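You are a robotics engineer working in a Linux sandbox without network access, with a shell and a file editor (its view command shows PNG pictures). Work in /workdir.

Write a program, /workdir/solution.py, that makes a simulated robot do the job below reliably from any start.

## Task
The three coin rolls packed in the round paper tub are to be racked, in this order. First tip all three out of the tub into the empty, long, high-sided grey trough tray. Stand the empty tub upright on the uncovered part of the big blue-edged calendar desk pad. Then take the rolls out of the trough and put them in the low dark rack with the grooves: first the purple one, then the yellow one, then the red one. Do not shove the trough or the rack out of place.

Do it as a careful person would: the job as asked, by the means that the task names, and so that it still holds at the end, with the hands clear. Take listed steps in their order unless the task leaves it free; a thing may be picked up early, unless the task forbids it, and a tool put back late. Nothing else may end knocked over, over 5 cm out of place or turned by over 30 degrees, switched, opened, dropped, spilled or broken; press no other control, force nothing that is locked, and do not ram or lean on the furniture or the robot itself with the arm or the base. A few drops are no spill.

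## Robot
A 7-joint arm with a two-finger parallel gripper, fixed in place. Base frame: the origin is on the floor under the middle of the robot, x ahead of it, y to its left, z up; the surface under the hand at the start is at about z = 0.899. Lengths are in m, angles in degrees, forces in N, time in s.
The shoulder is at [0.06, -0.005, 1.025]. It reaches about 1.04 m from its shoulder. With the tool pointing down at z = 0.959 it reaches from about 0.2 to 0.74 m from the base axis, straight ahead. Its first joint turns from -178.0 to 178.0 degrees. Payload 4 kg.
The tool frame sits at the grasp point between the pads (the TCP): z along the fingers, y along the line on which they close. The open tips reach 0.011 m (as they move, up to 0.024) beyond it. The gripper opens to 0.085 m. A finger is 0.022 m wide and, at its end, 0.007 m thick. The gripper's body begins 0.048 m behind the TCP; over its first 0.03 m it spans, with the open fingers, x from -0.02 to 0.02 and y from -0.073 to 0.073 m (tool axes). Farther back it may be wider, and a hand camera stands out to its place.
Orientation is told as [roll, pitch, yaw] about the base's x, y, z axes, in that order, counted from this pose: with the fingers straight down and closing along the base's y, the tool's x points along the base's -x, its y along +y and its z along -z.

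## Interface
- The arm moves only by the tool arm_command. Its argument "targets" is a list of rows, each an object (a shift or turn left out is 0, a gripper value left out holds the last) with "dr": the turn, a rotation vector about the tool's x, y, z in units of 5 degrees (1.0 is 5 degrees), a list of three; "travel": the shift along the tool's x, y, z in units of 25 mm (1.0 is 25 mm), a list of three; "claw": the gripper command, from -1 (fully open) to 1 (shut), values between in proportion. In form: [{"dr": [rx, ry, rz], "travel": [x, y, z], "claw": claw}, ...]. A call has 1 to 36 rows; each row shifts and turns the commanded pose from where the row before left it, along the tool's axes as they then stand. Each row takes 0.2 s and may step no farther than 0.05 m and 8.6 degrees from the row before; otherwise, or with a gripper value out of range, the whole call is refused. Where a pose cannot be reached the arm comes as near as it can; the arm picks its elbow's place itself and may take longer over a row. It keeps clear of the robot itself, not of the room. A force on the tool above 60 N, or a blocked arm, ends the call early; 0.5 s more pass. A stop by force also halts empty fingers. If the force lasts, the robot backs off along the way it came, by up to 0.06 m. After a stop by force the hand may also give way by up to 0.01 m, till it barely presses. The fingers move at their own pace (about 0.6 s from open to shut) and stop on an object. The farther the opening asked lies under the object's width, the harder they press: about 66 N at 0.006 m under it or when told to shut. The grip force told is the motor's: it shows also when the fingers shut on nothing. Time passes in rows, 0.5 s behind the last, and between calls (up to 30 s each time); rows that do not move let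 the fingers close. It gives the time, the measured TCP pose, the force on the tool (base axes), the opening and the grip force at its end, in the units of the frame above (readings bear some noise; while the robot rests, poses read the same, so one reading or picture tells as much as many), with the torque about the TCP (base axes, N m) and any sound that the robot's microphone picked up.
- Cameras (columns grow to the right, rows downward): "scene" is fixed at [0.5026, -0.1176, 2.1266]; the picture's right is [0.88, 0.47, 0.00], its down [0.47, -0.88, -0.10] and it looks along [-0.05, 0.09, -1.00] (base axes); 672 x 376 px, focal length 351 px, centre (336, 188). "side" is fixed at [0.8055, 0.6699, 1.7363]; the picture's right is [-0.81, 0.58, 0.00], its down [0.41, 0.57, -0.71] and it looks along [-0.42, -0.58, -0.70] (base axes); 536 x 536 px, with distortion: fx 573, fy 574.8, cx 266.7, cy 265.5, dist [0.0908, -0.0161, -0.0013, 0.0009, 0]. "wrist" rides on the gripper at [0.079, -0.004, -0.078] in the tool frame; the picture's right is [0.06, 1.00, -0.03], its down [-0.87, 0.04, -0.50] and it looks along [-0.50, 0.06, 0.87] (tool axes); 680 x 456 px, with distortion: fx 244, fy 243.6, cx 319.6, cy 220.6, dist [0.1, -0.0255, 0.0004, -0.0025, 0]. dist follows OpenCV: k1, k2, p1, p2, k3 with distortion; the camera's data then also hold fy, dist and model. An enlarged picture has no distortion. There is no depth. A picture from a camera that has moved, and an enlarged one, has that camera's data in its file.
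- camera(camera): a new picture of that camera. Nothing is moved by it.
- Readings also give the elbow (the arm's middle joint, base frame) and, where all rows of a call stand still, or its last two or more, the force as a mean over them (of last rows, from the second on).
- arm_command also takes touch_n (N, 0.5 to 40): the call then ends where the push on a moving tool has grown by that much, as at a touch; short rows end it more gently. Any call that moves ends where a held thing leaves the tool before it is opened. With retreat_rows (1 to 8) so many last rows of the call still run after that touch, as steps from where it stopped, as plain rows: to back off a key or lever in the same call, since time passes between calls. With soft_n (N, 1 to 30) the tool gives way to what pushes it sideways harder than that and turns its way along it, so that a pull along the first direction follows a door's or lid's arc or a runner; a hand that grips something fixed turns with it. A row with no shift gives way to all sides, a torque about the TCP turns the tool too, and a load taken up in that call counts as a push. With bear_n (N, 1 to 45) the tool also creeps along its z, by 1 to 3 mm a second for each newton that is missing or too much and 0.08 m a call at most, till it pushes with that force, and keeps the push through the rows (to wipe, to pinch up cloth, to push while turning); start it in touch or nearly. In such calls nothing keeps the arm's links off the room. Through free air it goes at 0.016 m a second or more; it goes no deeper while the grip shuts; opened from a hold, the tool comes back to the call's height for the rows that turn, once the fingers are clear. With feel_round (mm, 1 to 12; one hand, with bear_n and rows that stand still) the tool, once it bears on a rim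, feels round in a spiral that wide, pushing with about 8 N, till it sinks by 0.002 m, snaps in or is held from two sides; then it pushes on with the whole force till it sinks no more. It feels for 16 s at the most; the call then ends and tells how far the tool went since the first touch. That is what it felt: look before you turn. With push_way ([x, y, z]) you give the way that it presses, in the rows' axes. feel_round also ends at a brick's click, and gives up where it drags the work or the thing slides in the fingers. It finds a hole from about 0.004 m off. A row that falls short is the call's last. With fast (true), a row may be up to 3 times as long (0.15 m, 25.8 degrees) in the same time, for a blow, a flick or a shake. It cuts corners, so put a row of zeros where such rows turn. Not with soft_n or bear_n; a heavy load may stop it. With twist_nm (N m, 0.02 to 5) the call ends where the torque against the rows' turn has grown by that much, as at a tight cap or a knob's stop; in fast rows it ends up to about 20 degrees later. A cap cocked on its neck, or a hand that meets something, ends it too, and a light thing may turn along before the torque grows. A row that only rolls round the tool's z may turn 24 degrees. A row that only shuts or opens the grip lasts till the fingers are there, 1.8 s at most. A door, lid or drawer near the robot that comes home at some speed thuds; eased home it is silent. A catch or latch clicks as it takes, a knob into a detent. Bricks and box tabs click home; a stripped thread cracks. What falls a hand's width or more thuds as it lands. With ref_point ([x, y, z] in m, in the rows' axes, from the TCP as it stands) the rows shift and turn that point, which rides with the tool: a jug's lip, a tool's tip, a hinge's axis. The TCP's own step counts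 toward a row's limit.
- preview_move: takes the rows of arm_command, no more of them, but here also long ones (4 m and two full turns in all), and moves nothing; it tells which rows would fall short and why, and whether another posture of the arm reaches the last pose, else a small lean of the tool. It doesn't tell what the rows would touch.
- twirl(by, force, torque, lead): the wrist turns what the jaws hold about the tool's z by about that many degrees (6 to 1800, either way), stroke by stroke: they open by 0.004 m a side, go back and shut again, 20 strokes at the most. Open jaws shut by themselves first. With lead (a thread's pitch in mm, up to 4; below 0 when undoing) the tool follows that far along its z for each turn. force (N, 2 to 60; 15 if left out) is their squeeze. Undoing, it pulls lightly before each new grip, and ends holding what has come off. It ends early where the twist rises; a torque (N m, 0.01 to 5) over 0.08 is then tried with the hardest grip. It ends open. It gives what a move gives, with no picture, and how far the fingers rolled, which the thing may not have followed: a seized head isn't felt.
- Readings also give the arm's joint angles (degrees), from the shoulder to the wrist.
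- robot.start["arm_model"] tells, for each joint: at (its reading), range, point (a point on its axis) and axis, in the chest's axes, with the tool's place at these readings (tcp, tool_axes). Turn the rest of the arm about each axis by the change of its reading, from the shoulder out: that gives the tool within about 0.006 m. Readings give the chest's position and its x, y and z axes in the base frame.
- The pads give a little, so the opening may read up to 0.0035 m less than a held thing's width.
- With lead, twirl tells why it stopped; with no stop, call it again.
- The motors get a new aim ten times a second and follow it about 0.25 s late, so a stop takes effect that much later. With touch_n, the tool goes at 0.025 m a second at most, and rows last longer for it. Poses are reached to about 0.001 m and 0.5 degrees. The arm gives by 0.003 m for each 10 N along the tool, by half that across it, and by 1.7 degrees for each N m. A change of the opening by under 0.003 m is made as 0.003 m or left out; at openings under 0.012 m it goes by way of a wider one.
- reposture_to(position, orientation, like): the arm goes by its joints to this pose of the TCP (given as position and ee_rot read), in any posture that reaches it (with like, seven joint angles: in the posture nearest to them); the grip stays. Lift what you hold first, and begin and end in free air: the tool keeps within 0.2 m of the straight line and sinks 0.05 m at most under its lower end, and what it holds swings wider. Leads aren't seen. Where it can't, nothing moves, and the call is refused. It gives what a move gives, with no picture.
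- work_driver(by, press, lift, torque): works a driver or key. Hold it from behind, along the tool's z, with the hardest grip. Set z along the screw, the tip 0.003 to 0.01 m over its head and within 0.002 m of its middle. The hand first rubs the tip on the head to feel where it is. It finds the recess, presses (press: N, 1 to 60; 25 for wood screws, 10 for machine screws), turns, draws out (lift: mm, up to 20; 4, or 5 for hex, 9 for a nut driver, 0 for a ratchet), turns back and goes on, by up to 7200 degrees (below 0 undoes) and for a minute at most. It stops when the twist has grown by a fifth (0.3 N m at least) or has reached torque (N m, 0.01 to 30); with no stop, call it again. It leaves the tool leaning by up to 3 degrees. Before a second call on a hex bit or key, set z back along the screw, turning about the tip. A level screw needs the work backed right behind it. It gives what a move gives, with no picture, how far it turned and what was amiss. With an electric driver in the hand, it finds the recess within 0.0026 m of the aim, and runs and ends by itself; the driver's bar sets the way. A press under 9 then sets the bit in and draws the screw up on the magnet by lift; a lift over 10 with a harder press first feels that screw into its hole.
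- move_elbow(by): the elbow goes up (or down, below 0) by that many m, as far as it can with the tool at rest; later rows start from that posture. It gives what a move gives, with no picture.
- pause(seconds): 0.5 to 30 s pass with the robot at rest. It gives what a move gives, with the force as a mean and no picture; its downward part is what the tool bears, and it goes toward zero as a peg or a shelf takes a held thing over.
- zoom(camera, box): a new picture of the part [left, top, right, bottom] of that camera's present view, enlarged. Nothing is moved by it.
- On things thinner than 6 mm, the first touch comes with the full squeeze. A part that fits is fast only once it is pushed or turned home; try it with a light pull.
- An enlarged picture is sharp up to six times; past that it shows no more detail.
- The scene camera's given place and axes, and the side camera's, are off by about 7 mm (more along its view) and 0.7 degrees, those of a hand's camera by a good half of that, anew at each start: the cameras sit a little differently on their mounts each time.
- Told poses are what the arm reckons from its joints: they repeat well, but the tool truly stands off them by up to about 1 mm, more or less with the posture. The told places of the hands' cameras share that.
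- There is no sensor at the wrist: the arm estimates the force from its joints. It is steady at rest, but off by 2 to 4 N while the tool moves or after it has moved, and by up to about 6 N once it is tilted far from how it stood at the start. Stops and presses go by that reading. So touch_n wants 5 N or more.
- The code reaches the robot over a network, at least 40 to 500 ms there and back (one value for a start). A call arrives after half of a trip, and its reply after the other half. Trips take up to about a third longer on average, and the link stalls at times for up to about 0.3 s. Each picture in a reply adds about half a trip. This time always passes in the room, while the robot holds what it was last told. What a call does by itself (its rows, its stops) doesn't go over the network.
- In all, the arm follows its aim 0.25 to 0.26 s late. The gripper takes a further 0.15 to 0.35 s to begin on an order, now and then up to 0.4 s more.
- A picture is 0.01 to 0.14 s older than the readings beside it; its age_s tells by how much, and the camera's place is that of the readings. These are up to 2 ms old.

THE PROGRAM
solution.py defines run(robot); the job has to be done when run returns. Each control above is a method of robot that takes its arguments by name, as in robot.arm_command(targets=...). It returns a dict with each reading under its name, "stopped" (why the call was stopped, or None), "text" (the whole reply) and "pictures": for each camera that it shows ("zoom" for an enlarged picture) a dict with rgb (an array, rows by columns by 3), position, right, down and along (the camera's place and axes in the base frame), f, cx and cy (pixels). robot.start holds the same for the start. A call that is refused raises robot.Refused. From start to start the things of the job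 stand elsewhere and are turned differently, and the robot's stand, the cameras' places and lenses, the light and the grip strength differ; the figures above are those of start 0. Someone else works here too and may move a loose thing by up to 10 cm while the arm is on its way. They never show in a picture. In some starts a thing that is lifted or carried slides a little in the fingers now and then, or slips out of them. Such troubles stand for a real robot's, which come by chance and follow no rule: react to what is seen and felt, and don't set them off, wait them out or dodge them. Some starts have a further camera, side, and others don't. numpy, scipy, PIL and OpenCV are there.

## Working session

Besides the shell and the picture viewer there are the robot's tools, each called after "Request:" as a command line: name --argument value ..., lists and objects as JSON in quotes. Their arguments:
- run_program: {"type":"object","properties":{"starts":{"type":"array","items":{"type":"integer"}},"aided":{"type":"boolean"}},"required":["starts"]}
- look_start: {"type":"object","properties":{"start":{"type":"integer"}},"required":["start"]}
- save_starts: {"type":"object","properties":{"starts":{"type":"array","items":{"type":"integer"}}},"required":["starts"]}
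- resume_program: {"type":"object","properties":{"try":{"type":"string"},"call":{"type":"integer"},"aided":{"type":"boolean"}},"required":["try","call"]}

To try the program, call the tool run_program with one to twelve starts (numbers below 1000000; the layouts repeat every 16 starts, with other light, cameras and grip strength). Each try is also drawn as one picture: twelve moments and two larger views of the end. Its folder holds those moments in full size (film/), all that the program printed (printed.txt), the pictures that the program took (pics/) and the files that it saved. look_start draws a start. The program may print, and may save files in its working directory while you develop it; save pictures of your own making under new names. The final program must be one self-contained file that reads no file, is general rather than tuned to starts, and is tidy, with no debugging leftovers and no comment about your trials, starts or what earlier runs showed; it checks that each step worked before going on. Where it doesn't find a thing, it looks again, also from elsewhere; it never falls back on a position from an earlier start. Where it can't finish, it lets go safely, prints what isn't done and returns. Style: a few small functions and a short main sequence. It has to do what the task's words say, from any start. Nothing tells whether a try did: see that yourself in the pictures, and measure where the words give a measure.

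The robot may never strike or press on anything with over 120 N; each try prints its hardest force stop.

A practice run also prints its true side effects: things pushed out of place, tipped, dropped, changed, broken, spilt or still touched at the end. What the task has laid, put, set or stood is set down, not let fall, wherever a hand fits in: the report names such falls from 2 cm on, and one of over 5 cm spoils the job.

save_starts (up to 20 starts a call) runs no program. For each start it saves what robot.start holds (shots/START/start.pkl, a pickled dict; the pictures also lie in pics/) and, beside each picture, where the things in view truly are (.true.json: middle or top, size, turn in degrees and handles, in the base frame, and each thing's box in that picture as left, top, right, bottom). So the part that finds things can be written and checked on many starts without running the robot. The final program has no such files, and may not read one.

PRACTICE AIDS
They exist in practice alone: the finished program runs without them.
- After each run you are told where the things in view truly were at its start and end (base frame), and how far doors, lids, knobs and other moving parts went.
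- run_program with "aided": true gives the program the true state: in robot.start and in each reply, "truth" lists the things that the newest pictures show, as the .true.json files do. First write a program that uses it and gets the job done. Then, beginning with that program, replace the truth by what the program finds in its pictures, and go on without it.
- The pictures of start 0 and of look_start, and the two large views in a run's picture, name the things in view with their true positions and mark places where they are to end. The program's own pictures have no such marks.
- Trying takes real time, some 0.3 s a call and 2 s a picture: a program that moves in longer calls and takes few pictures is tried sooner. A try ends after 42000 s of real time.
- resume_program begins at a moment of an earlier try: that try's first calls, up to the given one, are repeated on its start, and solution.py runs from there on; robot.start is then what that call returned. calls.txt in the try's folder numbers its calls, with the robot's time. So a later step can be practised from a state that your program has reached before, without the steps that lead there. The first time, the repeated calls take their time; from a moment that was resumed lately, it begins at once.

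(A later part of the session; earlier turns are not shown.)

View /tmp/m_scene0.png

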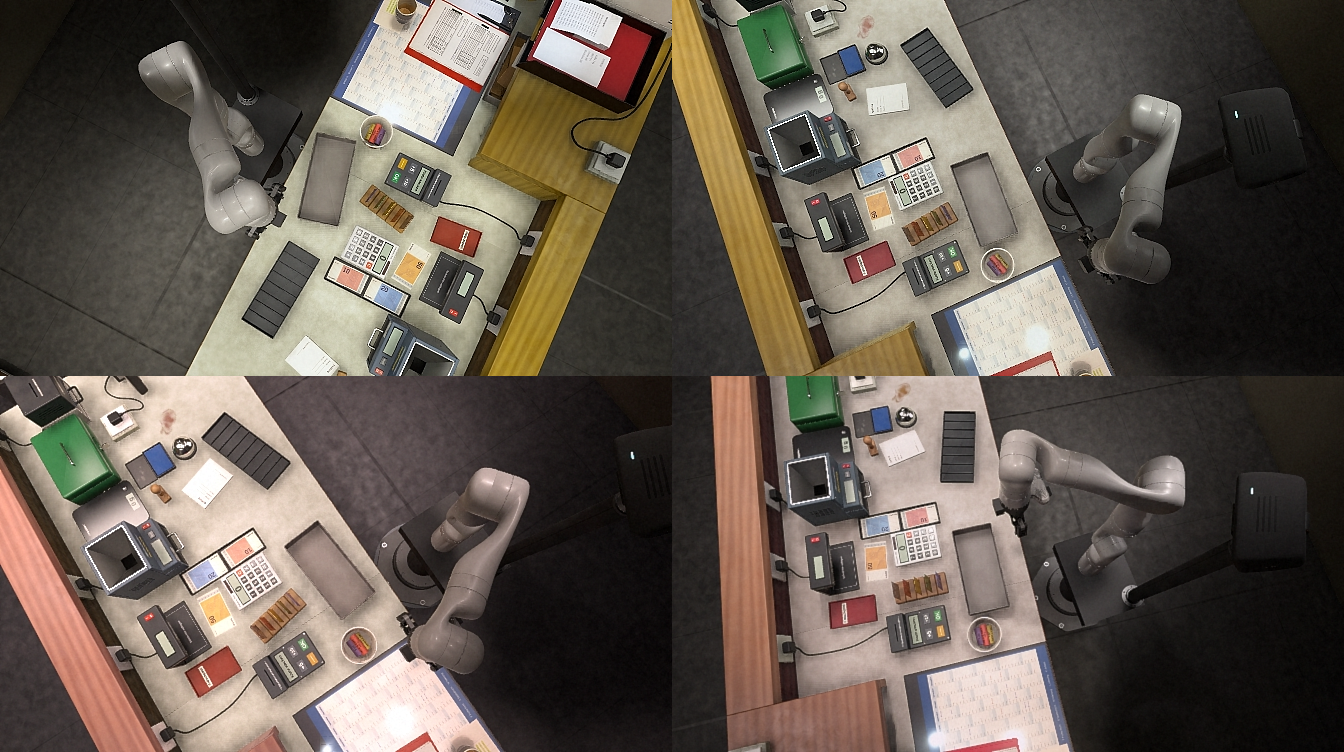

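View /tmp/m_wrist0.png

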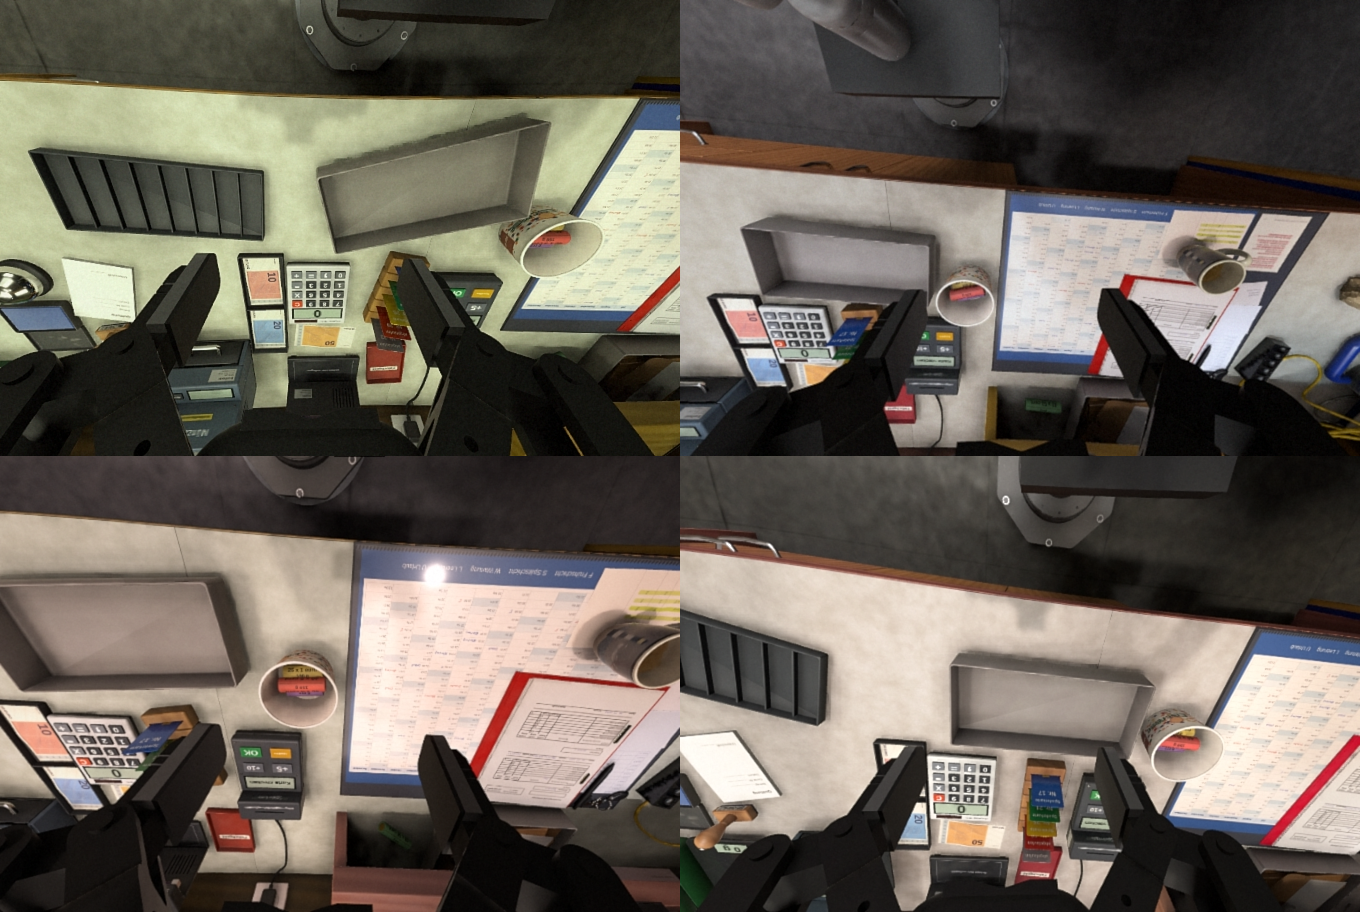

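View /tmp/m_scene1.png

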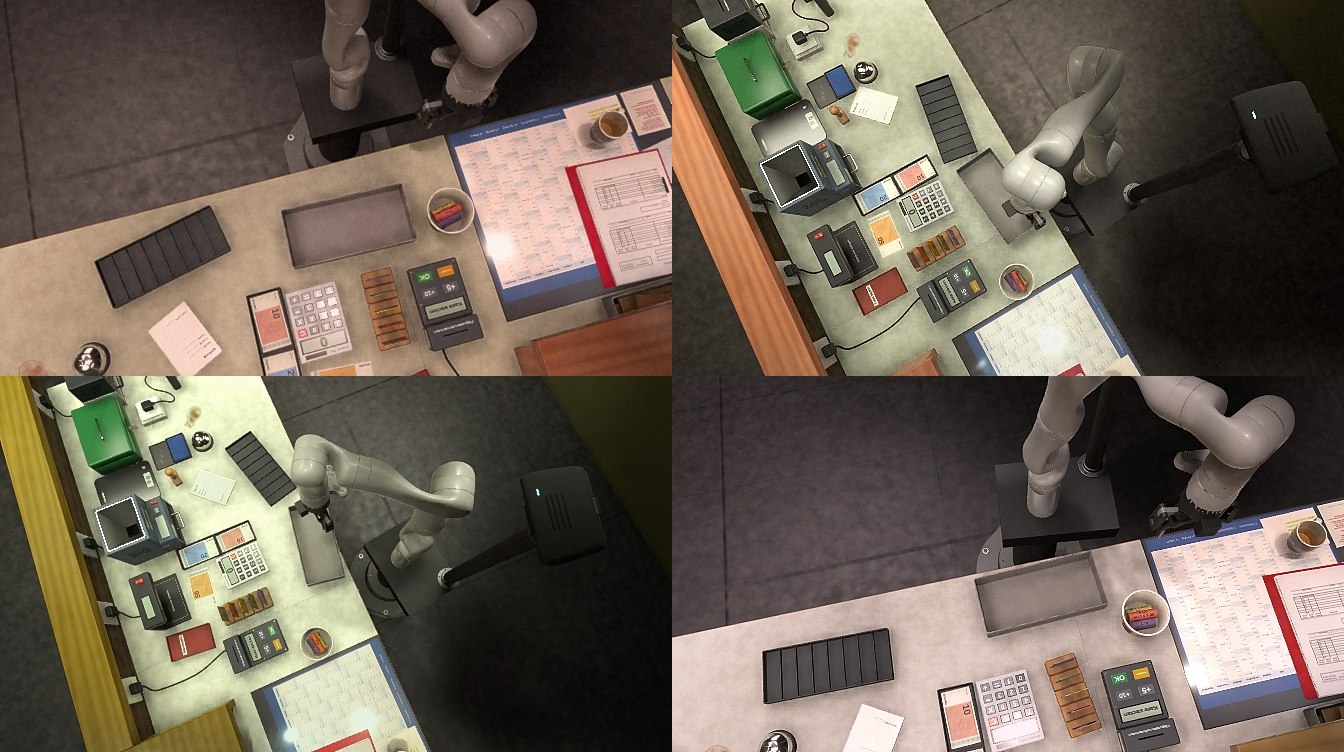

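View /tmp/m_scene2.png

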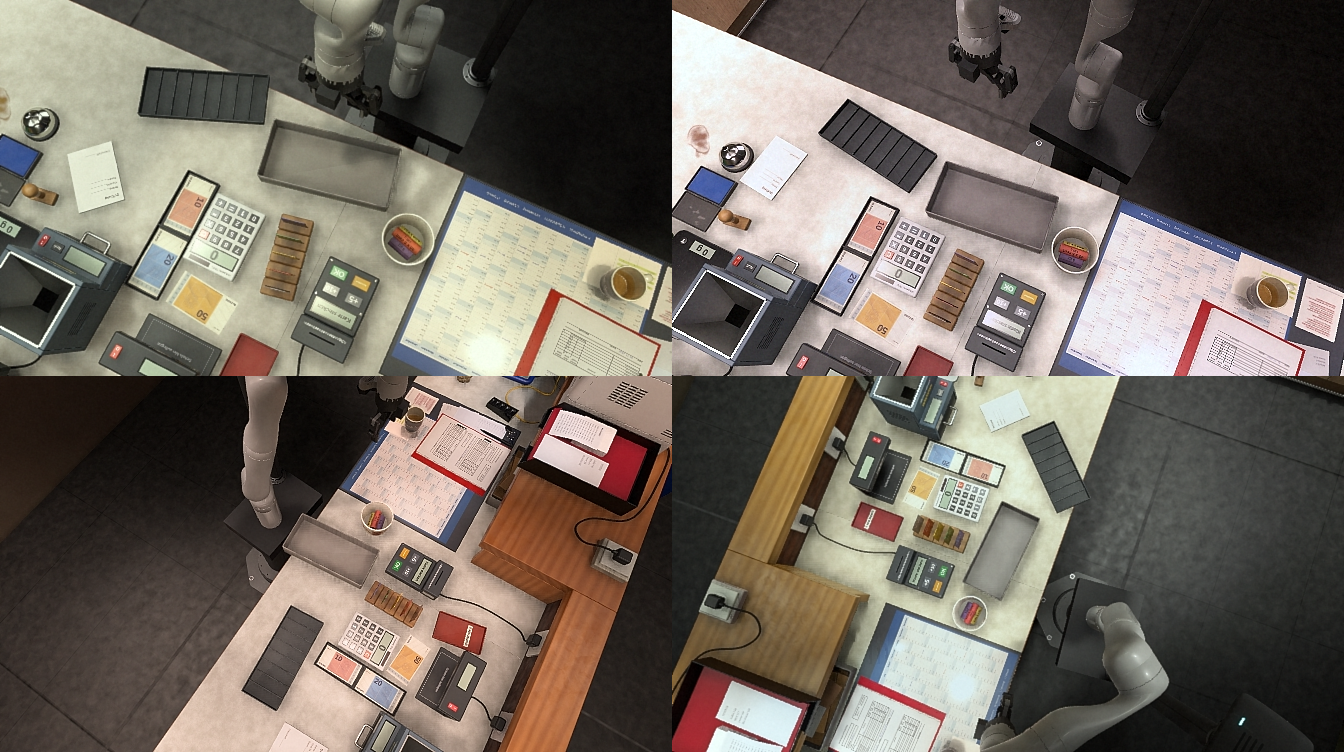

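View /tmp/m_scene3.png

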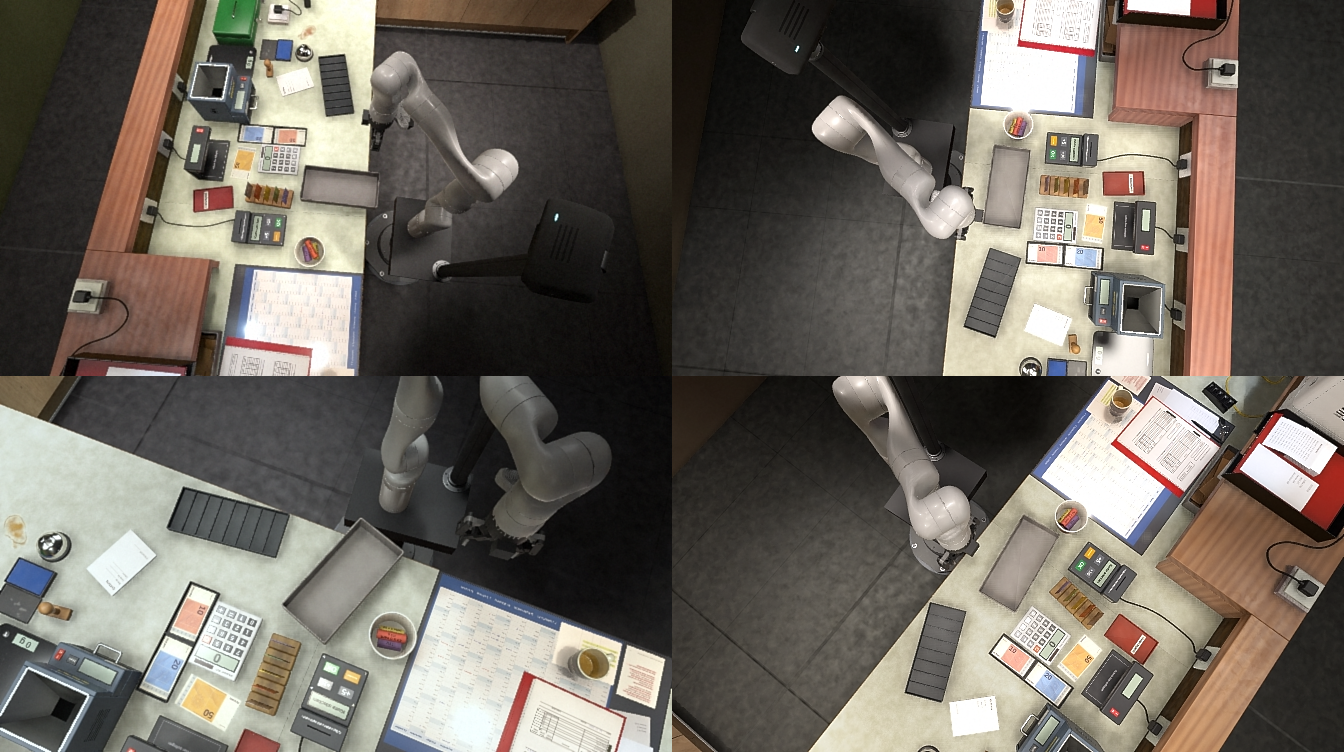

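```bash
mkdir -p /workdir/dev; cd /workdir/dev; cat > lib0.py <<'EOF'
import numpy as np, cv2, pickle
from scipy.spatial.transform import Rotation as Rot
DOWN = np.diag([-1.0, 1.0, -1.0])
def rot(axis, deg):
    a=np.array(axis,float); return Rot.from_rotvec(np.radians(deg)*a/np.linalg.norm(a)).as_matrix()
def pose_of(r):
    return np.array(r['position'],float), Rot.from_euler('xyz', r['ee_rot'], degrees=True).as_matrix() @ DOWN
class Arm:
    def __init__(s, robot):
        s.r=robot; s.last=robot.start; s.p,s.R=pose_of(s.last); s.n=0
    def rows(s, way, step=0.04, turn=7.0):
        p,R=s.p,s.R; rows=[]
        for q,Q in way:
            q=np.array(q,float)
            rv=Rot.from_matrix(R.T@Q).as_rotvec()
            n=max(1,int(np.ceil(max(np.linalg.norm(q-p)/step,np.degrees(np.linalg.norm(rv))/turn))))
            d=(q-p)/n; dR=Rot.from_rotvec(rv/n).as_matrix()
            for i in range(n):
                rows.append(dict(dr=(np.degrees(rv/n)/5).tolist(),travel=(R.T@d/0.025).tolist()))
                R=R@dR
            p,R=q,Q
        return rows,p,R
    def go(s, way, step=0.04, turn=7.0, claw=None, **kw):
        rows,p,R=s.rows(way,step,turn)
        if claw is not None: rows[0]['claw']=claw
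        for i in range(0,len(rows),36):
            s.last=s.r.arm_command(targets=rows[i:i+36],**kw)
            if s.last['stopped']: print('STOPPED',s.last['stopped']); break
        s.p,s.R=pose_of(s.last)
        print('go err mm',np.round((s.p-p)*1000,1),'deg',round(np.degrees(Rot.from_matrix(R.T@s.R).magnitude()),2),'t',s.last['clock'],'F',s.last['wrist_force'],'M',s.last['moment'],'w',s.last['grip_width'],s.last['grasp_force'],'q',s.last['joint angles'],list(s.last.get('pictures',{})))
        return s.last
    def grip(s, claw, n=1):
        s.last=s.r.arm_command(targets=[dict(claw=claw)]*n)
        print('grip',claw,s.last['grip_width'],s.last['grasp_force'],s.last['wrist_force'],s.last['stopped'],s.last['clock'])
        s.p,s.R=pose_of(s.last)
    def save(s,name,r):
        pickle.dump(dict(r),open(name+'.pkl','wb'))
def truth(r):
    return {t['name']:t for t in r['truth']}
EOF
cat > e1.py <<'EOF'
def run(robot):
    a=Arm(robot); T=truth(robot.start)
    tub=np.array(T['paper tub']['centre']); tr=np.array(T['narrow tray']['centre']); rk=np.array(T['coin roll tray']['centre'])
    r=a.go([(tub+[0.0,0,0.13],DOWN)]); print(r['text']); print(r.keys())
    r=robot.camera(camera='wrist'); a.save('tub',r); print(r['text'], r.keys())
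    r=robot.zoom(camera='wrist',box=[200,80,440,260]); a.save('tubz',r); print(r['text'],{k:(v if k!='rgb' else v.shape) for k,v in r['pictures']['zoom'].items()})
    r=a.go([(tub+[-0.12,0,0.08],rot([0,1,0],-30)@DOWN)])
    r=robot.camera(camera='wrist'); a.save('tubside',r)
    r=a.go([(tr+[0.03,0,0.16],DOWN)])
    r=robot.camera(camera='wrist'); a.save('tr',r)
    r=a.go([(rk+[0.03,0,0.14],DOWN)])
    r=robot.camera(camera='wrist'); a.save('rk',r)
    a.grip(1); r=robot.camera(camera='wrist'); a.save('rkshut',r)
    r=robot.camera(camera='side'); a.save('side',r)
    a.grip(0.5); a.grip(0); a.grip(-0.5); a.grip(-1)
    r=robot.zoom(camera='scene',box=[230,100,430,350]); print({k:(v if k!='rgb' else v.shape) for k,v in r['pictures']['zoom'].items()})
    print(robot.preview_move(targets=[dict(travel=[-20,0,0])]))
EOF
cat lib0.py e1.py > ../solution.py
```

```text
(no output)
```

Request:
run_program --starts '[0]' --aided true

```text
start 0: the program ran to its end; ended at 21 s after 18 calls; force stops 0; side effects: none; picture: runs/002_start0/film.png
truly, at the start (base frame, m): paper tub middle [0.472, 0.217, 0.934], turned -91.0 degrees; narrow tray middle [0.402, 0.0, 0.924], turned 16.0 degrees; desk pad top [0.463, 0.399, 0.902], turned -88.0 degrees; two euro coin roll middle [0.489, 0.218, 0.916], turned 95.0 degrees; coin roll tray middle [0.441, -0.396, 0.908], turned 87.0 degrees; one euro coin roll middle [0.457, 0.218, 0.915], turned -88.0 degrees; five cent coin roll middle [0.471, 0.216, 0.933], turned -86.0 degrees; equals key middle [0.584, -0.161, 0.919], slid to -0.0 (shut 0.0, open 0.002); plus key middle [0.585, -0.189, 0.919], slid to -0.0 (shut 0.0, open 0.002); comma key middle [0.583, -0.133, 0.919], slid to -0.0 (shut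 0.0, open 0.002); zero key middle [0.582, -0.105, 0.919], slid to -0.0 (shut 0.0, open 0.002); player card middle [0.558, 0.021, 0.947], turned -99.0 degrees; three key middle [0.61, -0.161, 0.919], slid to -0.0 (shut 0.0, open 0.002); minus key middle [0.611, -0.189, 0.919], slid to -0.0 (shut 0.0, open 0.002); two key middle [0.609, -0.133, 0.919], slid to -0.0 (shut 0.0, open 0.002); one key middle [0.608, -0.105, 0.919], slid to -0.0 (shut 0.0, open 0.002)
truly, at the end (base frame, m): paper tub middle [0.472, 0.217, 0.934], turned -91.0 degrees; narrow tray middle [0.402, 0.0, 0.924], turned 16.0 degrees; desk pad top [0.463, 0.399, 0.902], turned -88.0 degrees; two euro coin roll middle [0.489, 0.218, 0.916], turned 95.0 degrees; coin roll tray middle [0.441, -0.396, 0.908], turned 87.0 degrees; one euro coin roll middle [0.457, 0.218, 0.915], turned -88.0 degrees; five cent coin roll middle [0.471, 0.216, 0.933], turned -86.0 degrees; ten euro banknote middle [0.619, -0.255, 0.904], its own corners [[0.557, -0.292, 0.903], [0.684, -0.285, 0.903], [0.68, -0.218, 0.903], [0.554, -0.226, 0.903]], 100% lying open; plus key middle [0.585, -0.189, 0.919], slid to -0.0 (shut 0.0, open 0.002); receipt pad middle [0.647, -0.556, 0.902], turned -103.0 degrees; minus key middle [0.611, -0.189, 0.919], slid to -0.0 (shut 0.0, open 0.002); equals key middle [0.584, -0.161, 0.919], slid to -0.0 (shut 0.0, open 0.002); times key middle [0.637, -0.188, 0.919], slid to -0.0 (shut 0.0, open 0.002); banknote tray middle [0.692, -0.253, 0.906], turned -88.0 degrees; three key middle [0.61, -0.161, 0.919], slid to -0.0 (shut 0.0, open 0.002); clear key middle [0.663, -0.187, 0.919], slid to -0.0 (shut 0.0, open 0.002)
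truly, parts that move: equals key slides from 0 (shut) to 2 (open) mm: -0 at the start, -0 to -0 on the way, -0 at the end; plus key slides from 0 (shut) to 2 (open) mm: -0 at the start, -0 to -0 on the way, -0 at the end; comma key slides from 0 (shut) to 2 (open) mm: -0 at the start, -0 to -0 on the way, -0 at the end; zero key slides from 0 (shut) to 2 (open) mm: -0 at the start, -0 to -0 on the way, -0 at the end; three key slides from 0 (shut) to 2 (open) mm: -0 at the start, -0 to -0 on the way, -0 at the end; minus key slides from 0 (shut) to 2 (open) mm: -0 at the start, -0 to -0 on the way, -0 at the end; two key slides from 0 (shut) to 2 (open) mm: -0 at the start, -0 to -0 on the way, -0 at the end; one key slides from 0 (shut) to 2 (open) mm: -0 at the start, -0 to -0 on the way, -0 at the end
'centre': [0.402, 0.0, 0.924], 'size': [0.142, 0.3, 0.049], 'yaw': 16.0, 'tilt': 0, 'foot_top_z': [0.899, 0.948]}, {'name': 'desk pad', 'top': [0.463, 0.399, 0.902], 'size': [0.2, 0.32], 'yaw': -88.0}, {'name': 'two euro coin roll', 'centre': [0.489, 0.218, 0.916], 'size': [0.057, 0.026, 0.026], 'yaw': 95.0, 'tilt': 1, 'foot_top_z': [0.903, 0.929]}, {'name': 'coin roll tray', 'centre': [0.441, -0.396, 0.908], 'size': [0.3, 0.125, 0.018], 'yaw': 87.0, 'tilt': 0, 'foot_top_z': [0.899, 0.917]}, {'name': 'one euro coin roll', 'centre': [0.457, 0.218, 0.915], 'size': [0.06, 0.023, 0.023], 'yaw': -88.0, 'tilt': 0, 'foot_top_z': [0.903, 0.926]}, {'name': 'five cent coin roll', 'centre': [0.471, 0.216, 0.933], 'size': [0.069, 0.022, 0.022], 'yaw': -86.0, 'tilt': 11, 'foot_top_z': [0.92, 0.946]}, {'name': 'ten euro banknote', 'centre': [0.619, -0.255, 0.904], 'corners': [[0.684, -0.285, 0.903], [0.68, -0.218, 0.903], [0.554, -0.226, 0.903], [0.557, -0.292, 0.903]], 'top_z': 0.905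, 'own_corners': [[0.557, -0.292, 0.903], [0.684, -0.285, 0.903], [0.68, -0.218, 0.903], [0.554, -0.226, 0.903]], 'lies_open': 1.0}, {'name': 'plus key', 'centre': [0.585, -0.189, 0.919], 'handles': [[0.585, -0.189, 0.921]], 'moves': 'slides', 'axis': [0.0, 0.0, -1.0], 'now': -0.0, 'shut_open': [0.0, 0.002]}, {'name': 'receipt pad', 'centre': [0.647, -0.556, 0.902], 'size': [0.105, 0.148, 0.006], 'yaw': -103.0, 'tilt': 0, 'foot_top_z': [0.899, 0.905]}, {'name': 'minus key', 'centre': [0.611, -0.189, 0.919], 'handles': [[0.611, -0.189, 0.921]], 'moves': 'slides', 'axis': [0.0, 0.0, -1.0], 'now': -0.0, 'shut_open': [0.0, 0.002]}, {'name': 'equals key', 'centre': [0.584, -0.161, 0.919], 'handles': [[0.584, -0.161, 0.921]], 'moves': 'slides', 'axis': [0.0, 0.0, -1.0], 'now': -0.0, 'shut_open': [0.0, 0.002]}, {'name': 'times key', 'centre': [0.637, -0.188, 0.919], 'handles': [[0.637, -0.188, 0.921]], 'moves': 'slides', 'axis': [0.0, 0.0, -1.0], 'now': -0.0, 'shut_open': [0.0, 0.002]}, {'name': 'banknote tray', 'centre': [0.692, -0.253, 0.906], 'size': [0.084, 0.288, 0.014], 'yaw': -88.0, 'tilt': 0, 'foot_top_z': [0.899, 0.913]}, {'name': 'three key', 'centre': [0.61, -0.161, 0.919], 'handles': [[0.61, -0.161, 0.921]], 'moves': 'slides', 'axis': [0.0, 0.0, -1.0], 'now': -0.0, 'shut_open': [0.0, 0.002]}, {'name': 'clear key', 'centre': [0.663, -0.187, 0.919], 'handles': [[0.663, -0.187, 0.921]], 'moves': 'slides', 'axis': [0.0, 0.0, -1.0], 'now': -0.0, 'shut_open': [0.0, 0.002]}], 'pictures': {}}
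```

```bash
cd /workdir/runs/002_start0; ls . pics film; cat calls.txt | cut -c1-200; cut -c1-600 printed.txt | head -90
```

```text
.:
calls.txt
film
film.png
pics
printed.txt
rk.pkl
rkshut.pkl
side.pkl
solution.py
tr.pkl
tub.pkl
tubside.pkl
tubz.pkl

film:
00_0s.png
01_0s.png
02_5s.png
03_5s.png
04_10s.png
05_10s.png
06_16s.png
07_16s.png
08_21s.png
09_21s.png
10_21s.png
11_21s.png

pics:
000_scene.json
000_scene.png
000_side.json
000_side.png
000_wrist.json
000_wrist.png
003_wrist.json
003_wrist.png
004_zoom.json
004_zoom.png
006_wrist.json
006_wrist.png
009_wrist.json
009_wrist.png
011_wrist.json
011_wrist.png
014_wrist.json
014_wrist.png
015_side.json
015_side.png
021_zoom.json
021_zoom.png
1 5.3 s arm_command
2 5.4 s camera
3 5.5 s zoom
4 8.2 s arm_command
5 8.3 s camera
6 10.5 s arm_command
7 10.6 s camera
8 13.4 s arm_command
9 13.4 s camera
10 15.6 s arm_command
11 15.7 s camera
12 15.9 s camera
13 17.1 s arm_command
14 18.3 s arm_command
15 19.5 s arm_command
16 20.7 s arm_command
17 20.8 s zoom
18 20.9 s preview_move
go err mm [1.  0.  0.6] deg 0.17 t 5.3 F [0.2, -0.7, 0.6] M [0.01, 0.08, -0.01] w 0.085 0.1 q [69.9, 37.8, 81.3, 77.7, -37.3, 94.5, -174.3] []
clock: 5.3
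position: [0.473, 0.217, 1.0646]
ee_rot: [-0.1, 0.1, -0.1]
wrist_force: [0.2, -0.7, 0.6]
moment: [0.01, 0.08, -0.01]
grip_width: 0.085
grasp_force: 0.1
joint angles: [69.9, 37.8, 81.3, 77.7, -37.3, 94.5, -174.3]
elbow: [0.16, 0.2429, 1.353]
joints allow a turn about the tool's z of: [20.0, -360.0]
chest position: [-0.0, -0.0001, 1.0249]
chest axes: [[1.0, 0.0, 0.0], [0.0, 1.0, 0.0], [0.0, 0.0, 1.0]]
dict_keys(['stopped', 'text', 'clock', 'position', 'ee_rot', 'wrist_force', 'moment', 'grip_width', 'grasp_force', 'joint angles', 'elbow', "joints allow a turn about the tool's z of", 'chest position', 'chest axes', 'truth', 'pictures'])
taken dict_keys(['stopped', 'text', 'taken', 'truth', 'pictures'])
2.58 times; it has an f, cx and cy of its own {'position': array([0.3942, 0.2132, 1.1436]), 'right': array([-0.0607,  0.9977,  0.0305]), 'down': array([0.8676, 0.0376, 0.4959]), 'along': array([ 0.4936,  0.0566, -0.8678]), 'f': 630.4, 'cx': 338.0, 'cy': 353.7, 'age_s': 0.035, 'rgb': (455, 680, 3)}
go err mm [-0.5 -0.9 -0.7] deg 0.48 t 8.2 F [2.1, 1.1, -0.2] M [-0.19, 0.12, -0.27] w 0.085 0.0 q [107.7, 69.8, 138.1, 124.8, -60.1, 87.0, -146.9] []
go err mm [ 0.1 -0.1  0.3] deg 0.45 t 10.5 F [0.4, 0.8, 0.0] M [-0.24, 0.0, -0.02] w 0.085 0.0 q [57.7, 39.5, 107.1, 91.6, -37.6, 99.7, -133.4] []
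go err mm [-0.8 -0.2 -1.1] deg 0.24 t 13.4 F [0.5, -0.4, 0.3] M [-0.06, 0.1, -0.02] w 0.085 0.1 q [-17.7, 49.4, 74.4, 54.3, -48.5, 102.6, -109.1] []
grip 1 0.0 52.8 [0.4, 0.3, 0.0] None 15.6
grip 0.5 0.0207 0.1 [0.5, 0.3, -0.2] None 17.1
grip 0 0.0429 0.0 [0.5, 0.3, -0.1] None 18.3
grip -0.5 0.064 0.0 [0.4, 0.4, 0.1] None 19.5
grip -1 0.0846 0.0 [0.4, 0.4, -0.1] None 20.7
{'position': array([ 0.5026, -0.1176,  2.1266]), 'right': array([0.8833, 0.4689, 0.    ]), 'down': array([ 0.4667, -0.8791, -0.0966]), 'along': array([-0.0453,  0.0853, -0.9953]), 'f': 528.3, 'cx': 345.0, 'cy': 132.4, 'age_s': 0.079, 'rgb': (376, 672, 3)}
{'stopped': None, 'text': 'would fall short: row 1 (row 1: joint 4, 6 at its end (1 is at the shoulder); short by 0.387 m and 0.0 degrees; no clear posture reaches the last pose from here)', 'would fall short': 'row 1 (row 1: joint 4, 6 at its end (1 is at the shoulder); short by 0.387 m and 0.0 degrees; no clear posture reaches the last pose from here)', 'truth': [{'name': 'paper tub', 'centre': [0.472, 0.217, 0.934], 'size': [0.106, 0.103, 0.069], 'yaw': -91.0, 'tilt': 0, 'foot_top_z': [0.899, 0.968]}, {'name': 'narrow tray', 'centre': [0.402, 0.0, 0.924], 'size': [0.142, 0.3, 0.049], 'yaw':
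```

```bash
cd /workdir/dev; cat > mont.py <<'EOF'
import sys
from PIL import Image
def mont(files,out,cols=2,scale=1.0):
    ims=[Image.open(f).convert('RGB') if isinstance(f,str) else Image.fromarray(f) for f in files]
    ims=[im.resize((int(im.width*scale),int(im.height*scale)),Image.LANCZOS) for im in ims]
    w=max(i.width for i in ims);h=max(i.height for i in ims)
    M=Image.new('RGB',(cols*w,((len(ims)+cols-1)//cols)*h))
    for i,im in enumerate(ims): M.paste(im,((i%cols)*w,(i//cols)*h))
    M.save(out)
if __name__=='__main__':
    mont(sys.argv[3:],'/tmp/m.png',int(sys.argv[1]),float(sys.argv[2]))
EOF
cd ../runs/002_start0/pics; python3 /workdir/dev/mont.py 2 1 003_wrist.png 004_zoom.png 006_wrist.png 009_wrist.png 011_wrist.png 014_wrist.png
```

```text
(no output)
```

View /tmp/m.png

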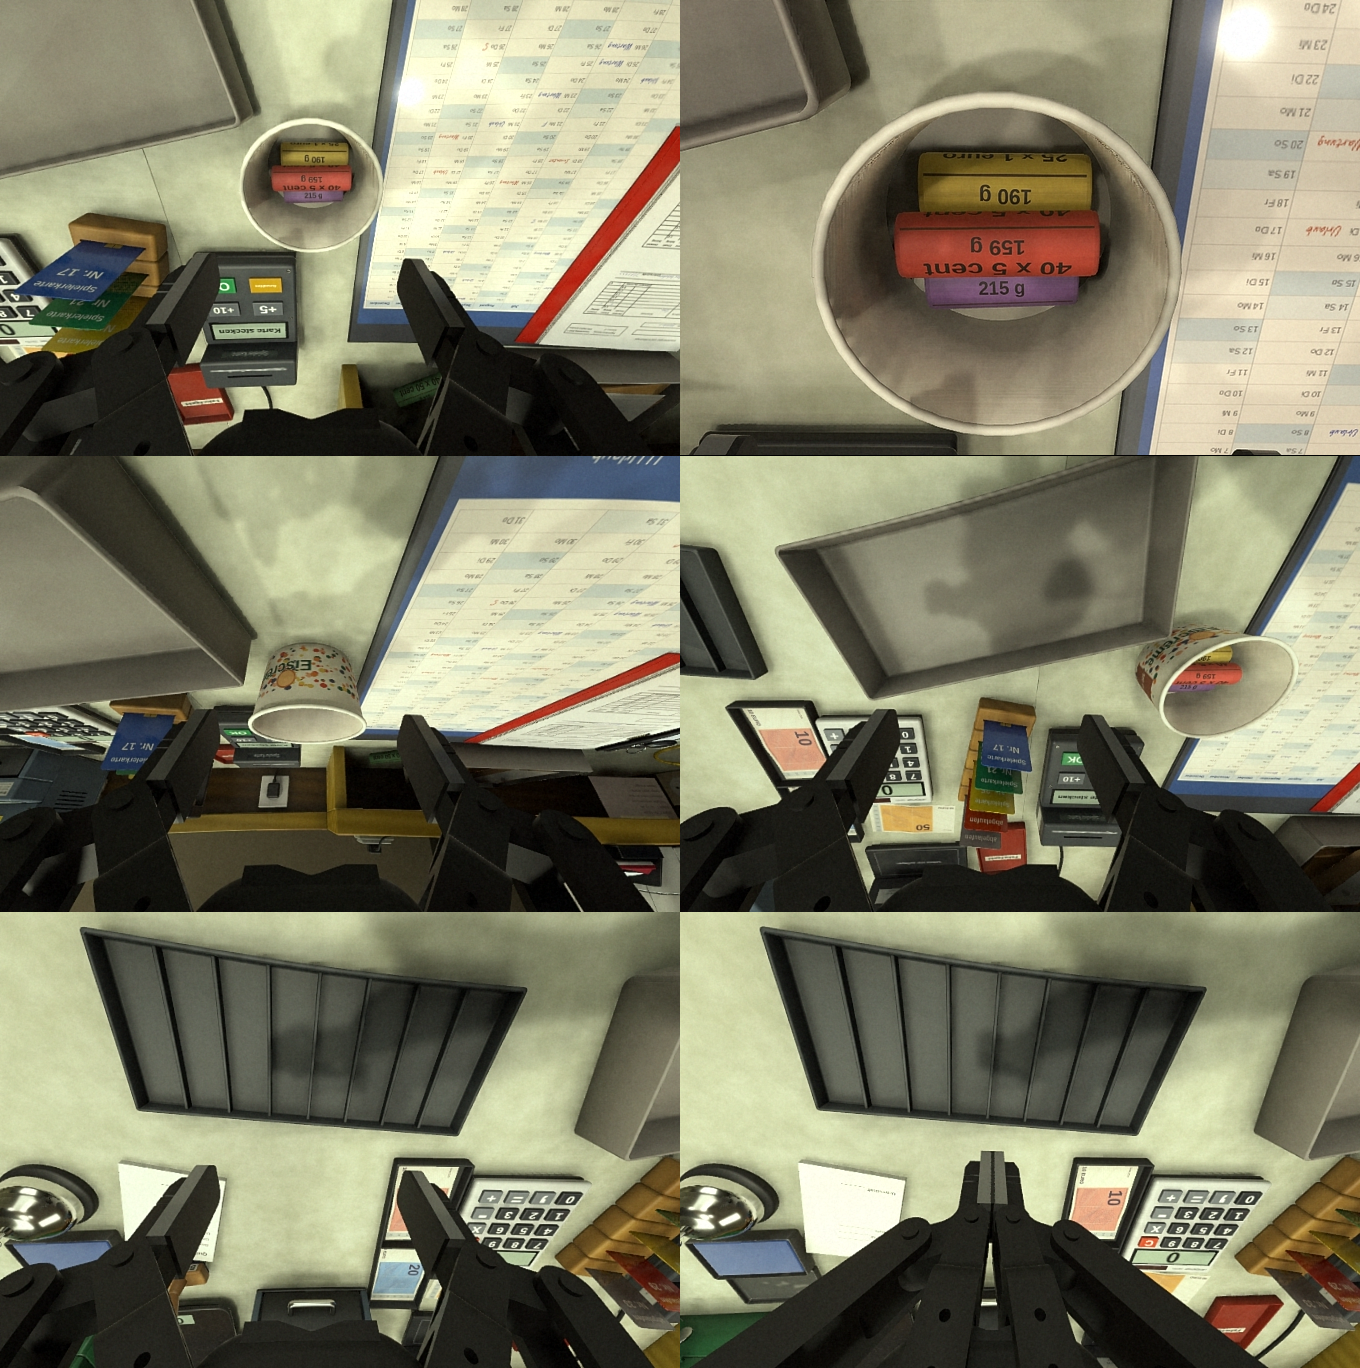

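```bash
cd /workdir/dev; cat >> lib0.py <<'EOF'
UP=np.array([0,0,1.0])
class Kin:
    def __init__(s,start):
        m=start['arm_model']; s.q0=np.radians(m['at']); s.lim=np.radians(m['range'])
        C=np.array(start['chest axes']).T; c=np.array(start['chest position'])
        s.pt=np.array(m['point'])@C.T+c; s.ax=np.array(m['axis'])@C.T
        s.ax/=np.linalg.norm(s.ax,axis=1)[:,None]
        s.p0=C@np.array(m['tcp'])+c; s.R0=C@np.array(m['tool_axes']).T
    def fk(s,q):
        R=np.eye(3); t=np.zeros(3); pts=[];axs=[]
        Rs=Rot.from_rotvec(s.ax*(q-s.q0)[:,None]).as_matrix()
        for i in range(7):
            pts.append(R@s.pt[i]+t); axs.append(R@s.ax[i])
            t=t+R@(s.pt[i]-Rs[i]@s.pt[i]); R=R@Rs[i]
        return R@s.p0+t,R@s.R0,np.array(pts),np.array(axs)
    def ik(s,p,R,q=None,iters=80):
        az=np.arctan2(p[1],p[0]-0.06)
        if q is None:
            yaw=np.arctan2(R[1,0],R[0,0])
            q=np.array([az,0.4,0,1.4,0,1.3,(yaw-az+np.pi)%(2*np.pi)-np.pi])
        q=q.copy()
        for k in range(iters):
            pp,RR,pts,axs=s.fk(q)
            e=np.r_[p-pp,0.3*Rot.from_matrix(R@RR.T).as_rotvec()]
            J=np.vstack([np.cross(axs,pp-pts).T,0.3*axs.T])
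            Ji=J.T@np.linalg.inv(J@J.T+1e-4*np.eye(6))
            g=np.zeros(7); g[2]=-0.3*q[2]
            g+=np.clip(s.lim[:,0]+0.25-q,0,None)-np.clip(q-s.lim[:,1]+0.25,0,None)
            dq=Ji@e+(np.eye(7)-Ji@J)@g*(k<iters-10)
            q=np.clip(q+dq/max(1,np.abs(dq).max()/0.3),s.lim[:,0],s.lim[:,1])
        return q,np.linalg.norm(e)
def eul(R): return Rot.from_matrix(R@DOWN.T).as_euler('xyz',degrees=True).tolist()
def hd(deg): return np.array([np.cos(np.radians(deg)),np.sin(np.radians(deg)),0])
def show(r,names=('paper tub','narrow tray','two euro coin roll','one euro coin roll','five cent coin roll')):
    T=truth(r)
    for n in names:
        if n in T: t=T[n]; print('    ',n,t.get('centre'),t.get('yaw'),t.get('tilt'),t.get('foot_top_z'))
EOF
cat > t1.py <<'EOF'
exec(open('lib0.py').read())
import json
for s in range(16):
    d=pickle.load(open(f'../shots/{s}/start.pkl','rb')); K=Kin(d)
    T={}
    for c in d['pictures']:
        for t in json.load(open(f'../shots/{s}/pics/000_{c}.true.json'))['things']: T[t['name']]=t
    tub=np.array(T['paper tub']['centre']); tr=np.array(T['narrow tray']['centre'])
    a=np.radians(40)
    def fr(u,a):
        z=u*np.sin(a)-UP*np.cos(a); x=-u*np.cos(a)-UP*np.sin(a); return np.c_[x,np.cross(z,x),z]
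    ry=(T['paper tub']['yaw'])%180-90
    u=hd(ry); n=hd(ry-90)
    q,e=K.ik(tub+0.05*n+[0,0,0.04]-0.01*u,fr(u,a))
    print(s,ry,np.round(np.degrees(q)),round(e,4))
    for uy in [-150,-120,-90,-60,-30]:
        u=hd(uy); n=hd(uy-90); qq=None; out=[]
        for t in [0,60,90,110,130]:
            qq,e=K.ik(tr+0.05*n+[0,0,0.07],fr(u,a-np.radians(t)),qq,40)
            out.append(round(e,3))
        if s in (0,6,9,10,12,14): print('    ',uy,out,np.round(np.degrees(qq)),np.round(K.fk(qq)[2][3],2))
EOF
python3 t1.py
```

```text
0 -1.0 [ 40.   7.   0. 130.  69.  27.  80.] 0.0
     -150 [np.float64(0.0), np.float64(0.0), np.float64(0.055), np.float64(0.162), np.float64(0.234)] [-73.  66.  -8. 145. -89.  79. 175.] [ 0.17 -0.37  1.2 ]
     -120 [np.float64(0.0), np.float64(0.0), np.float64(0.0), np.float64(0.0), np.float64(0.002)] [-77.  52. -24. 137. -58.  71. 175.] [ 0.13 -0.32  1.29]
     -90 [np.float64(0.0), np.float64(0.0), np.float64(0.0), np.float64(0.0), np.float64(0.0)] [-51.  51.  -6. 111. -44. 100. 164.] [ 0.26 -0.26  1.29]
     -60 [np.float64(0.0), np.float64(0.0), np.float64(0.0), np.float64(0.0), np.float64(0.0)] [-42.  59. -15.  86. -29. 116. 152.] [ 0.33 -0.24  1.24]
     -30 [np.float64(0.0), np.float64(0.0), np.float64(0.0), np.float64(0.052), np.float64(0.151)] [-31.  71. -29.  60. -12. 117. 144.] [ 0.4  -0.21  1.17]
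1 13.0 [  10.   10.   -1.  127.  -22.    3. -156.] 0.0
2 5.0 [ 20.  10.   8. 129.  68.   4. 105.] 0.0
3 -9.0 [ 25.   9.   0. 126.  67.  23.  88.] 0.0
4 11.0 [   9.    4.   -0.  131.  -19.    5. -160.] 0.0
5 7.0 [ 23.   7.  -0. 132.  76.  10.  93.] 0.0
6 4.0 [ 12.   7.   0. 130.  57.   6. 118.] 0.0
     -150 [np.float64(0.0), np.float64(0.0), np.float64(0.0), np.float64(0.0), np.float64(0.0)] [-106.   50.  -19.  133.  -56.   77.  173.] [-0.03 -0.31  1.3 ]
     -120 [np.float64(0.0), np.float64(0.0), np.float64(0.0), np.float64(0.0), np.float64(0.0)] [-82.  52.  -5. 107. -42. 104. 163.] [ 0.1  -0.33  1.29]
     -90 [np.float64(0.0), np.float64(0.0), np.float64(0.0), np.float64(0.0), np.float64(0.01)] [-75.  61. -19.  82. -26. 117. 149.] [ 0.15 -0.36  1.23]
     -60 [np.float64(0.0), np.float64(0.0), np.float64(0.0), np.float64(0.072), np.float64(0.202)] [-61.  72. -26.  53. -10. 117. 147.] [ 0.25 -0.35  1.16]
     -30 [np.float64(0.0), np.float64(0.0), np.float64(0.0), np.float64(0.134), np.float64(0.453)] [ -30.   94.   27.    2.   33.  117. -116.] [ 0.42 -0.21  0.99]
7 6.0 [ 26.   5.  -0. 134.  79.  13.  86.] 0.0
8 -16.0 [ 38.   9.   0. 126.  62.  36.  77.] 0.0
9 12.0 [ 20.   6.   1. 133.  80.   4.  95.] 0.0
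     -150 [np.float64(0.0), np.float64(0.0), np.float64(0.0), np.float64(0.024), np.float64(0.105)] [-35.  54.  20. 145. -96. 109. 175.] [ 0.34 -0.2   1.27]
     -120 [np.float64(0.0), np.float64(0.0), np.float64(0.0), np.float64(0.0), np.float64(0.0)] [-57.  50.  -7. 120. -67.  89. 169.] [ 0.23 -0.27  1.29]
     -90 [np.float64(0.0), np.float64(0.0), np.float64(0.0), np.float64(0.0), np.float64(0.0)] [-48.  58.  -8.  89. -48. 108. 151.] [ 0.29 -0.27  1.25]
     -60 [np.float64(0.0), np.float64(0.0), np.float64(0.0), np.float64(0.016), np.float64(0.062)] [-47.  75. -37.  56. -24. 117. 127.] [ 0.33 -0.3   1.14]
     -30 [np.float64(0.0), np.float64(0.0), np.float64(0.057), np.float64(0.35), np.float64(0.664)] [  9. 126. -50.   2. -99. 117.  -0.] [0.4  0.05 0.78]
10 17.0 [  14.   -1.   -1.  136.  -17.    4. -162.] 0.0
     -150 [np.float64(0.0), np.float64(0.0), np.float64(0.035), np.float64(0.139), np.float64(0.217)] [-88.  64. -19. 145. -88.  67. 175.] [ 0.07 -0.38  1.21]
     -120 [np.float64(0.0), np.float64(0.0), np.float64(0.0), np.float64(0.0), np.float64(0.0)] [-77.  48. -19. 135. -55.  77. 173.] [ 0.12 -0.31  1.31]
     -90 [np.float64(0.0), np.float64(0.0), np.float64(0.0), np.float64(0.0), np.float64(0.0)] [-53.  50.  -5. 109. -42. 103. 163.] [ 0.25 -0.26  1.3 ]
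     -60 [np.float64(0.0), np.float64(0.0), np.float64(0.0), np.float64(0.0), np.float64(0.006)] [-45.  59. -17.  85. -27. 117. 151.] [ 0.31 -0.26  1.24]
     -30 [np.float64(0.0), np.float64(0.0), np.float64(0.0), np.float64(0.063), np.float64(0.171)] [-32.  69. -26.  60. -10. 117. 147.] [ 0.39 -0.21  1.18]
11 -11.0 [ 20.   4.  -0. 132.  67.  21.  90.] 0.0
12 22.0 [  12.    7.   -0.  130.  -62.    7. -110.] 0.0
     -150 [np.float64(0.0), np.float64(0.0), np.float64(0.0), np.float64(0.043), np.float64(0.116)] [-89.  56. -24. 145. -84.  67. 175.] [ 0.06 -0.35  1.26]
     -120 [np.float64(0.0), np.float64(0.0), np.float64(0.0), np.float64(0.0), np.float64(0.0)] [-71.  49. -10. 122. -55.  89. 168.] [ 0.16 -0.3   1.3 ]
     -90 [np.float64(0.0), np.float64(0.0), np.float64(0.0), np.float64(0.0), np.float64(0.0)] [-58.  55.  -9.  95. -40. 109. 155.] [ 0.24 -0.29  1.26]
     -60 [np.float64(0.0), np.float64(0.0), np.float64(0.0), np.float64(0.008), np.float64(0.057)] [-53.  68. -32.  69. -20. 117. 137.] [ 0.29 -0.32  1.18]
     -30 [np.float64(0.0), np.float64(0.0), np.float64(0.0), np.float64(0.161), np.float64(0.457)] [-30.  99. -18.   2. -33. 117. 123.] [ 0.42 -0.21  0.96]
13 -9.0 [ 45.   5.  -0. 133.  67.  35.  71.] 0.0
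14 5.0 [   2.    4.   -1.  135.  -27.    2. -151.] 0.0
     -150 [np.float64(0.0), np.float64(0.0), np.float64(0.001), np.float64(0.082), np.float64(0.146)] [-104.   65.  -36.  145.  -83.   51.  175.] [-0.04 -0.37  1.21]
     -120 [np.float64(0.0), np.float64(0.0), np.float64(0.0), np.float64(0.0), np.float64(0.0)] [-77.  49. -14. 127. -51.  84. 170.] [ 0.13 -0.31  1.3 ]
     -90 [np.float64(0.0), np.float64(0.0), np.float64(0.0), np.float64(0.0), np.float64(0.0)] [-57.  53.  -7. 101. -38. 107. 160.] [ 0.24 -0.29  1.28]
     -60 [np.float64(0.0), np.float64(0.0), np.float64(0.0), np.float64(0.0), np.float64(0.034)] [-52.  64. -24.  78. -21. 117. 146.] [ 0.29 -0.3   1.21]
     -30 [np.float64(0.0), np.float64(0.0), np.float64(0.0), np.float64(0.093), np.float64(0.469)] [-28.  89. -16.   2. -14. 117. 148.] [ 0.43 -0.2   1.03]
15 -13.0 [ 32.  14.   0. 123.  67.  29.  79.] 0.0
```

```bash
cd /workdir/dev; cat > e2.py <<'EOF'
MIS=MISVAL
def repost(a,K,p,R):
    q,e=K.ik(np.array(p),R)
    r=a.r.reposture_to(position=list(map(float,p)),orientation=eul(R),like=np.degrees(q).tolist()); a.last=r; a.p,a.R=pose_of(r)
    print('repost',np.round(np.degrees(q)),e,r['joint angles'],r['stopped'],r['clock'])
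def run(robot):
    a=Arm(robot); T=truth(robot.start); K=Kin(robot.start)
    tub=np.array(T['paper tub']['centre']); tr=np.array(T['narrow tray']['centre']); z0=T['paper tub']['foot_top_z'][0]
    ry=(T['two euro coin roll']['yaw'])%180-90
    uy=ry-MIS
    u=hd(uy); n=hd(uy-90); al=np.radians(40); be=np.radians(7); D=0.017
    w=UP*np.cos(be)+n*np.sin(be)
    z=u*np.sin(al)-w*np.cos(al); x=-u*np.cos(al)-w*np.sin(al); R=np.c_[x,np.cross(z,x),z]
    rim=np.array([tub[0],tub[1],z0+0.069])
    P=rim+0.049*n
    tcp=P-D*w-0.011*x-0.024*z
    a.grip(0.45)
    repost(a,K,tcp+0.10*UP,R)
    a.go([(tcp+0.03*w,R)])
    a.go([(tcp,R)],step=0.01,touch_n=8)
    r=robot.camera(camera='wrist'); show(r)
    a.grip(1)
    r=robot.camera(camera='wrist'); show(r)
    loc=lambda c,Q:(c+Q@(tcp-rim),Q@R)
    a.go([loc(rim+0.075*UP,np.eye(3))],step=0.015)
    r=robot.camera(camera='side'); show(r)
    ty=T['narrow tray']['yaw']
    cands=[((ty+90*k+90+180)%360-180,k) for k in range(4)]
    py,k=min(cands,key=lambda c:abs(c[0]+100))
    print('pour dir',py,'along' if k%2==0 else 'across')
    Y=rot(UP,py-uy); up=hd(py); ax=np.cross(UP,up)
    back=0.04 if k%2==0 else 0.01
    lip=np.array([tr[0],tr[1],0])-back*up
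    def at(t,h):
        Q=rot(ax,t)@Y
        L=lip+UP*(z0+h)
        return loc(L-Q@(0.052*u),Q)
    a.go([at(0,0.069+0.075)],step=0.025)
    a.go([at(30,0.09),at(60,0.06),at(75,0.04)],turn=5)
    r=robot.camera(camera='side'); show(r)
    for t,h in [(85,0.03),(95,0.03),(105,0.03),(115,0.035),(125,0.045)]:
        a.go([at(t,h)],turn=2)
        r=robot.camera(camera='wrist'); print('tilt',t); show(r)
    a.go([at(125,0.1)],step=0.01)
    r=robot.camera(camera='side'); show(r)
    robot.pause(seconds=3)
    a.go([at(60,0.12),at(0,0.069+0.075)])
    r=robot.camera(camera='scene'); show(r)
EOF
(cat lib0.py; sed 's/MISVAL/0/' e2.py) > ../solution.py
```

```text
(no output)
```

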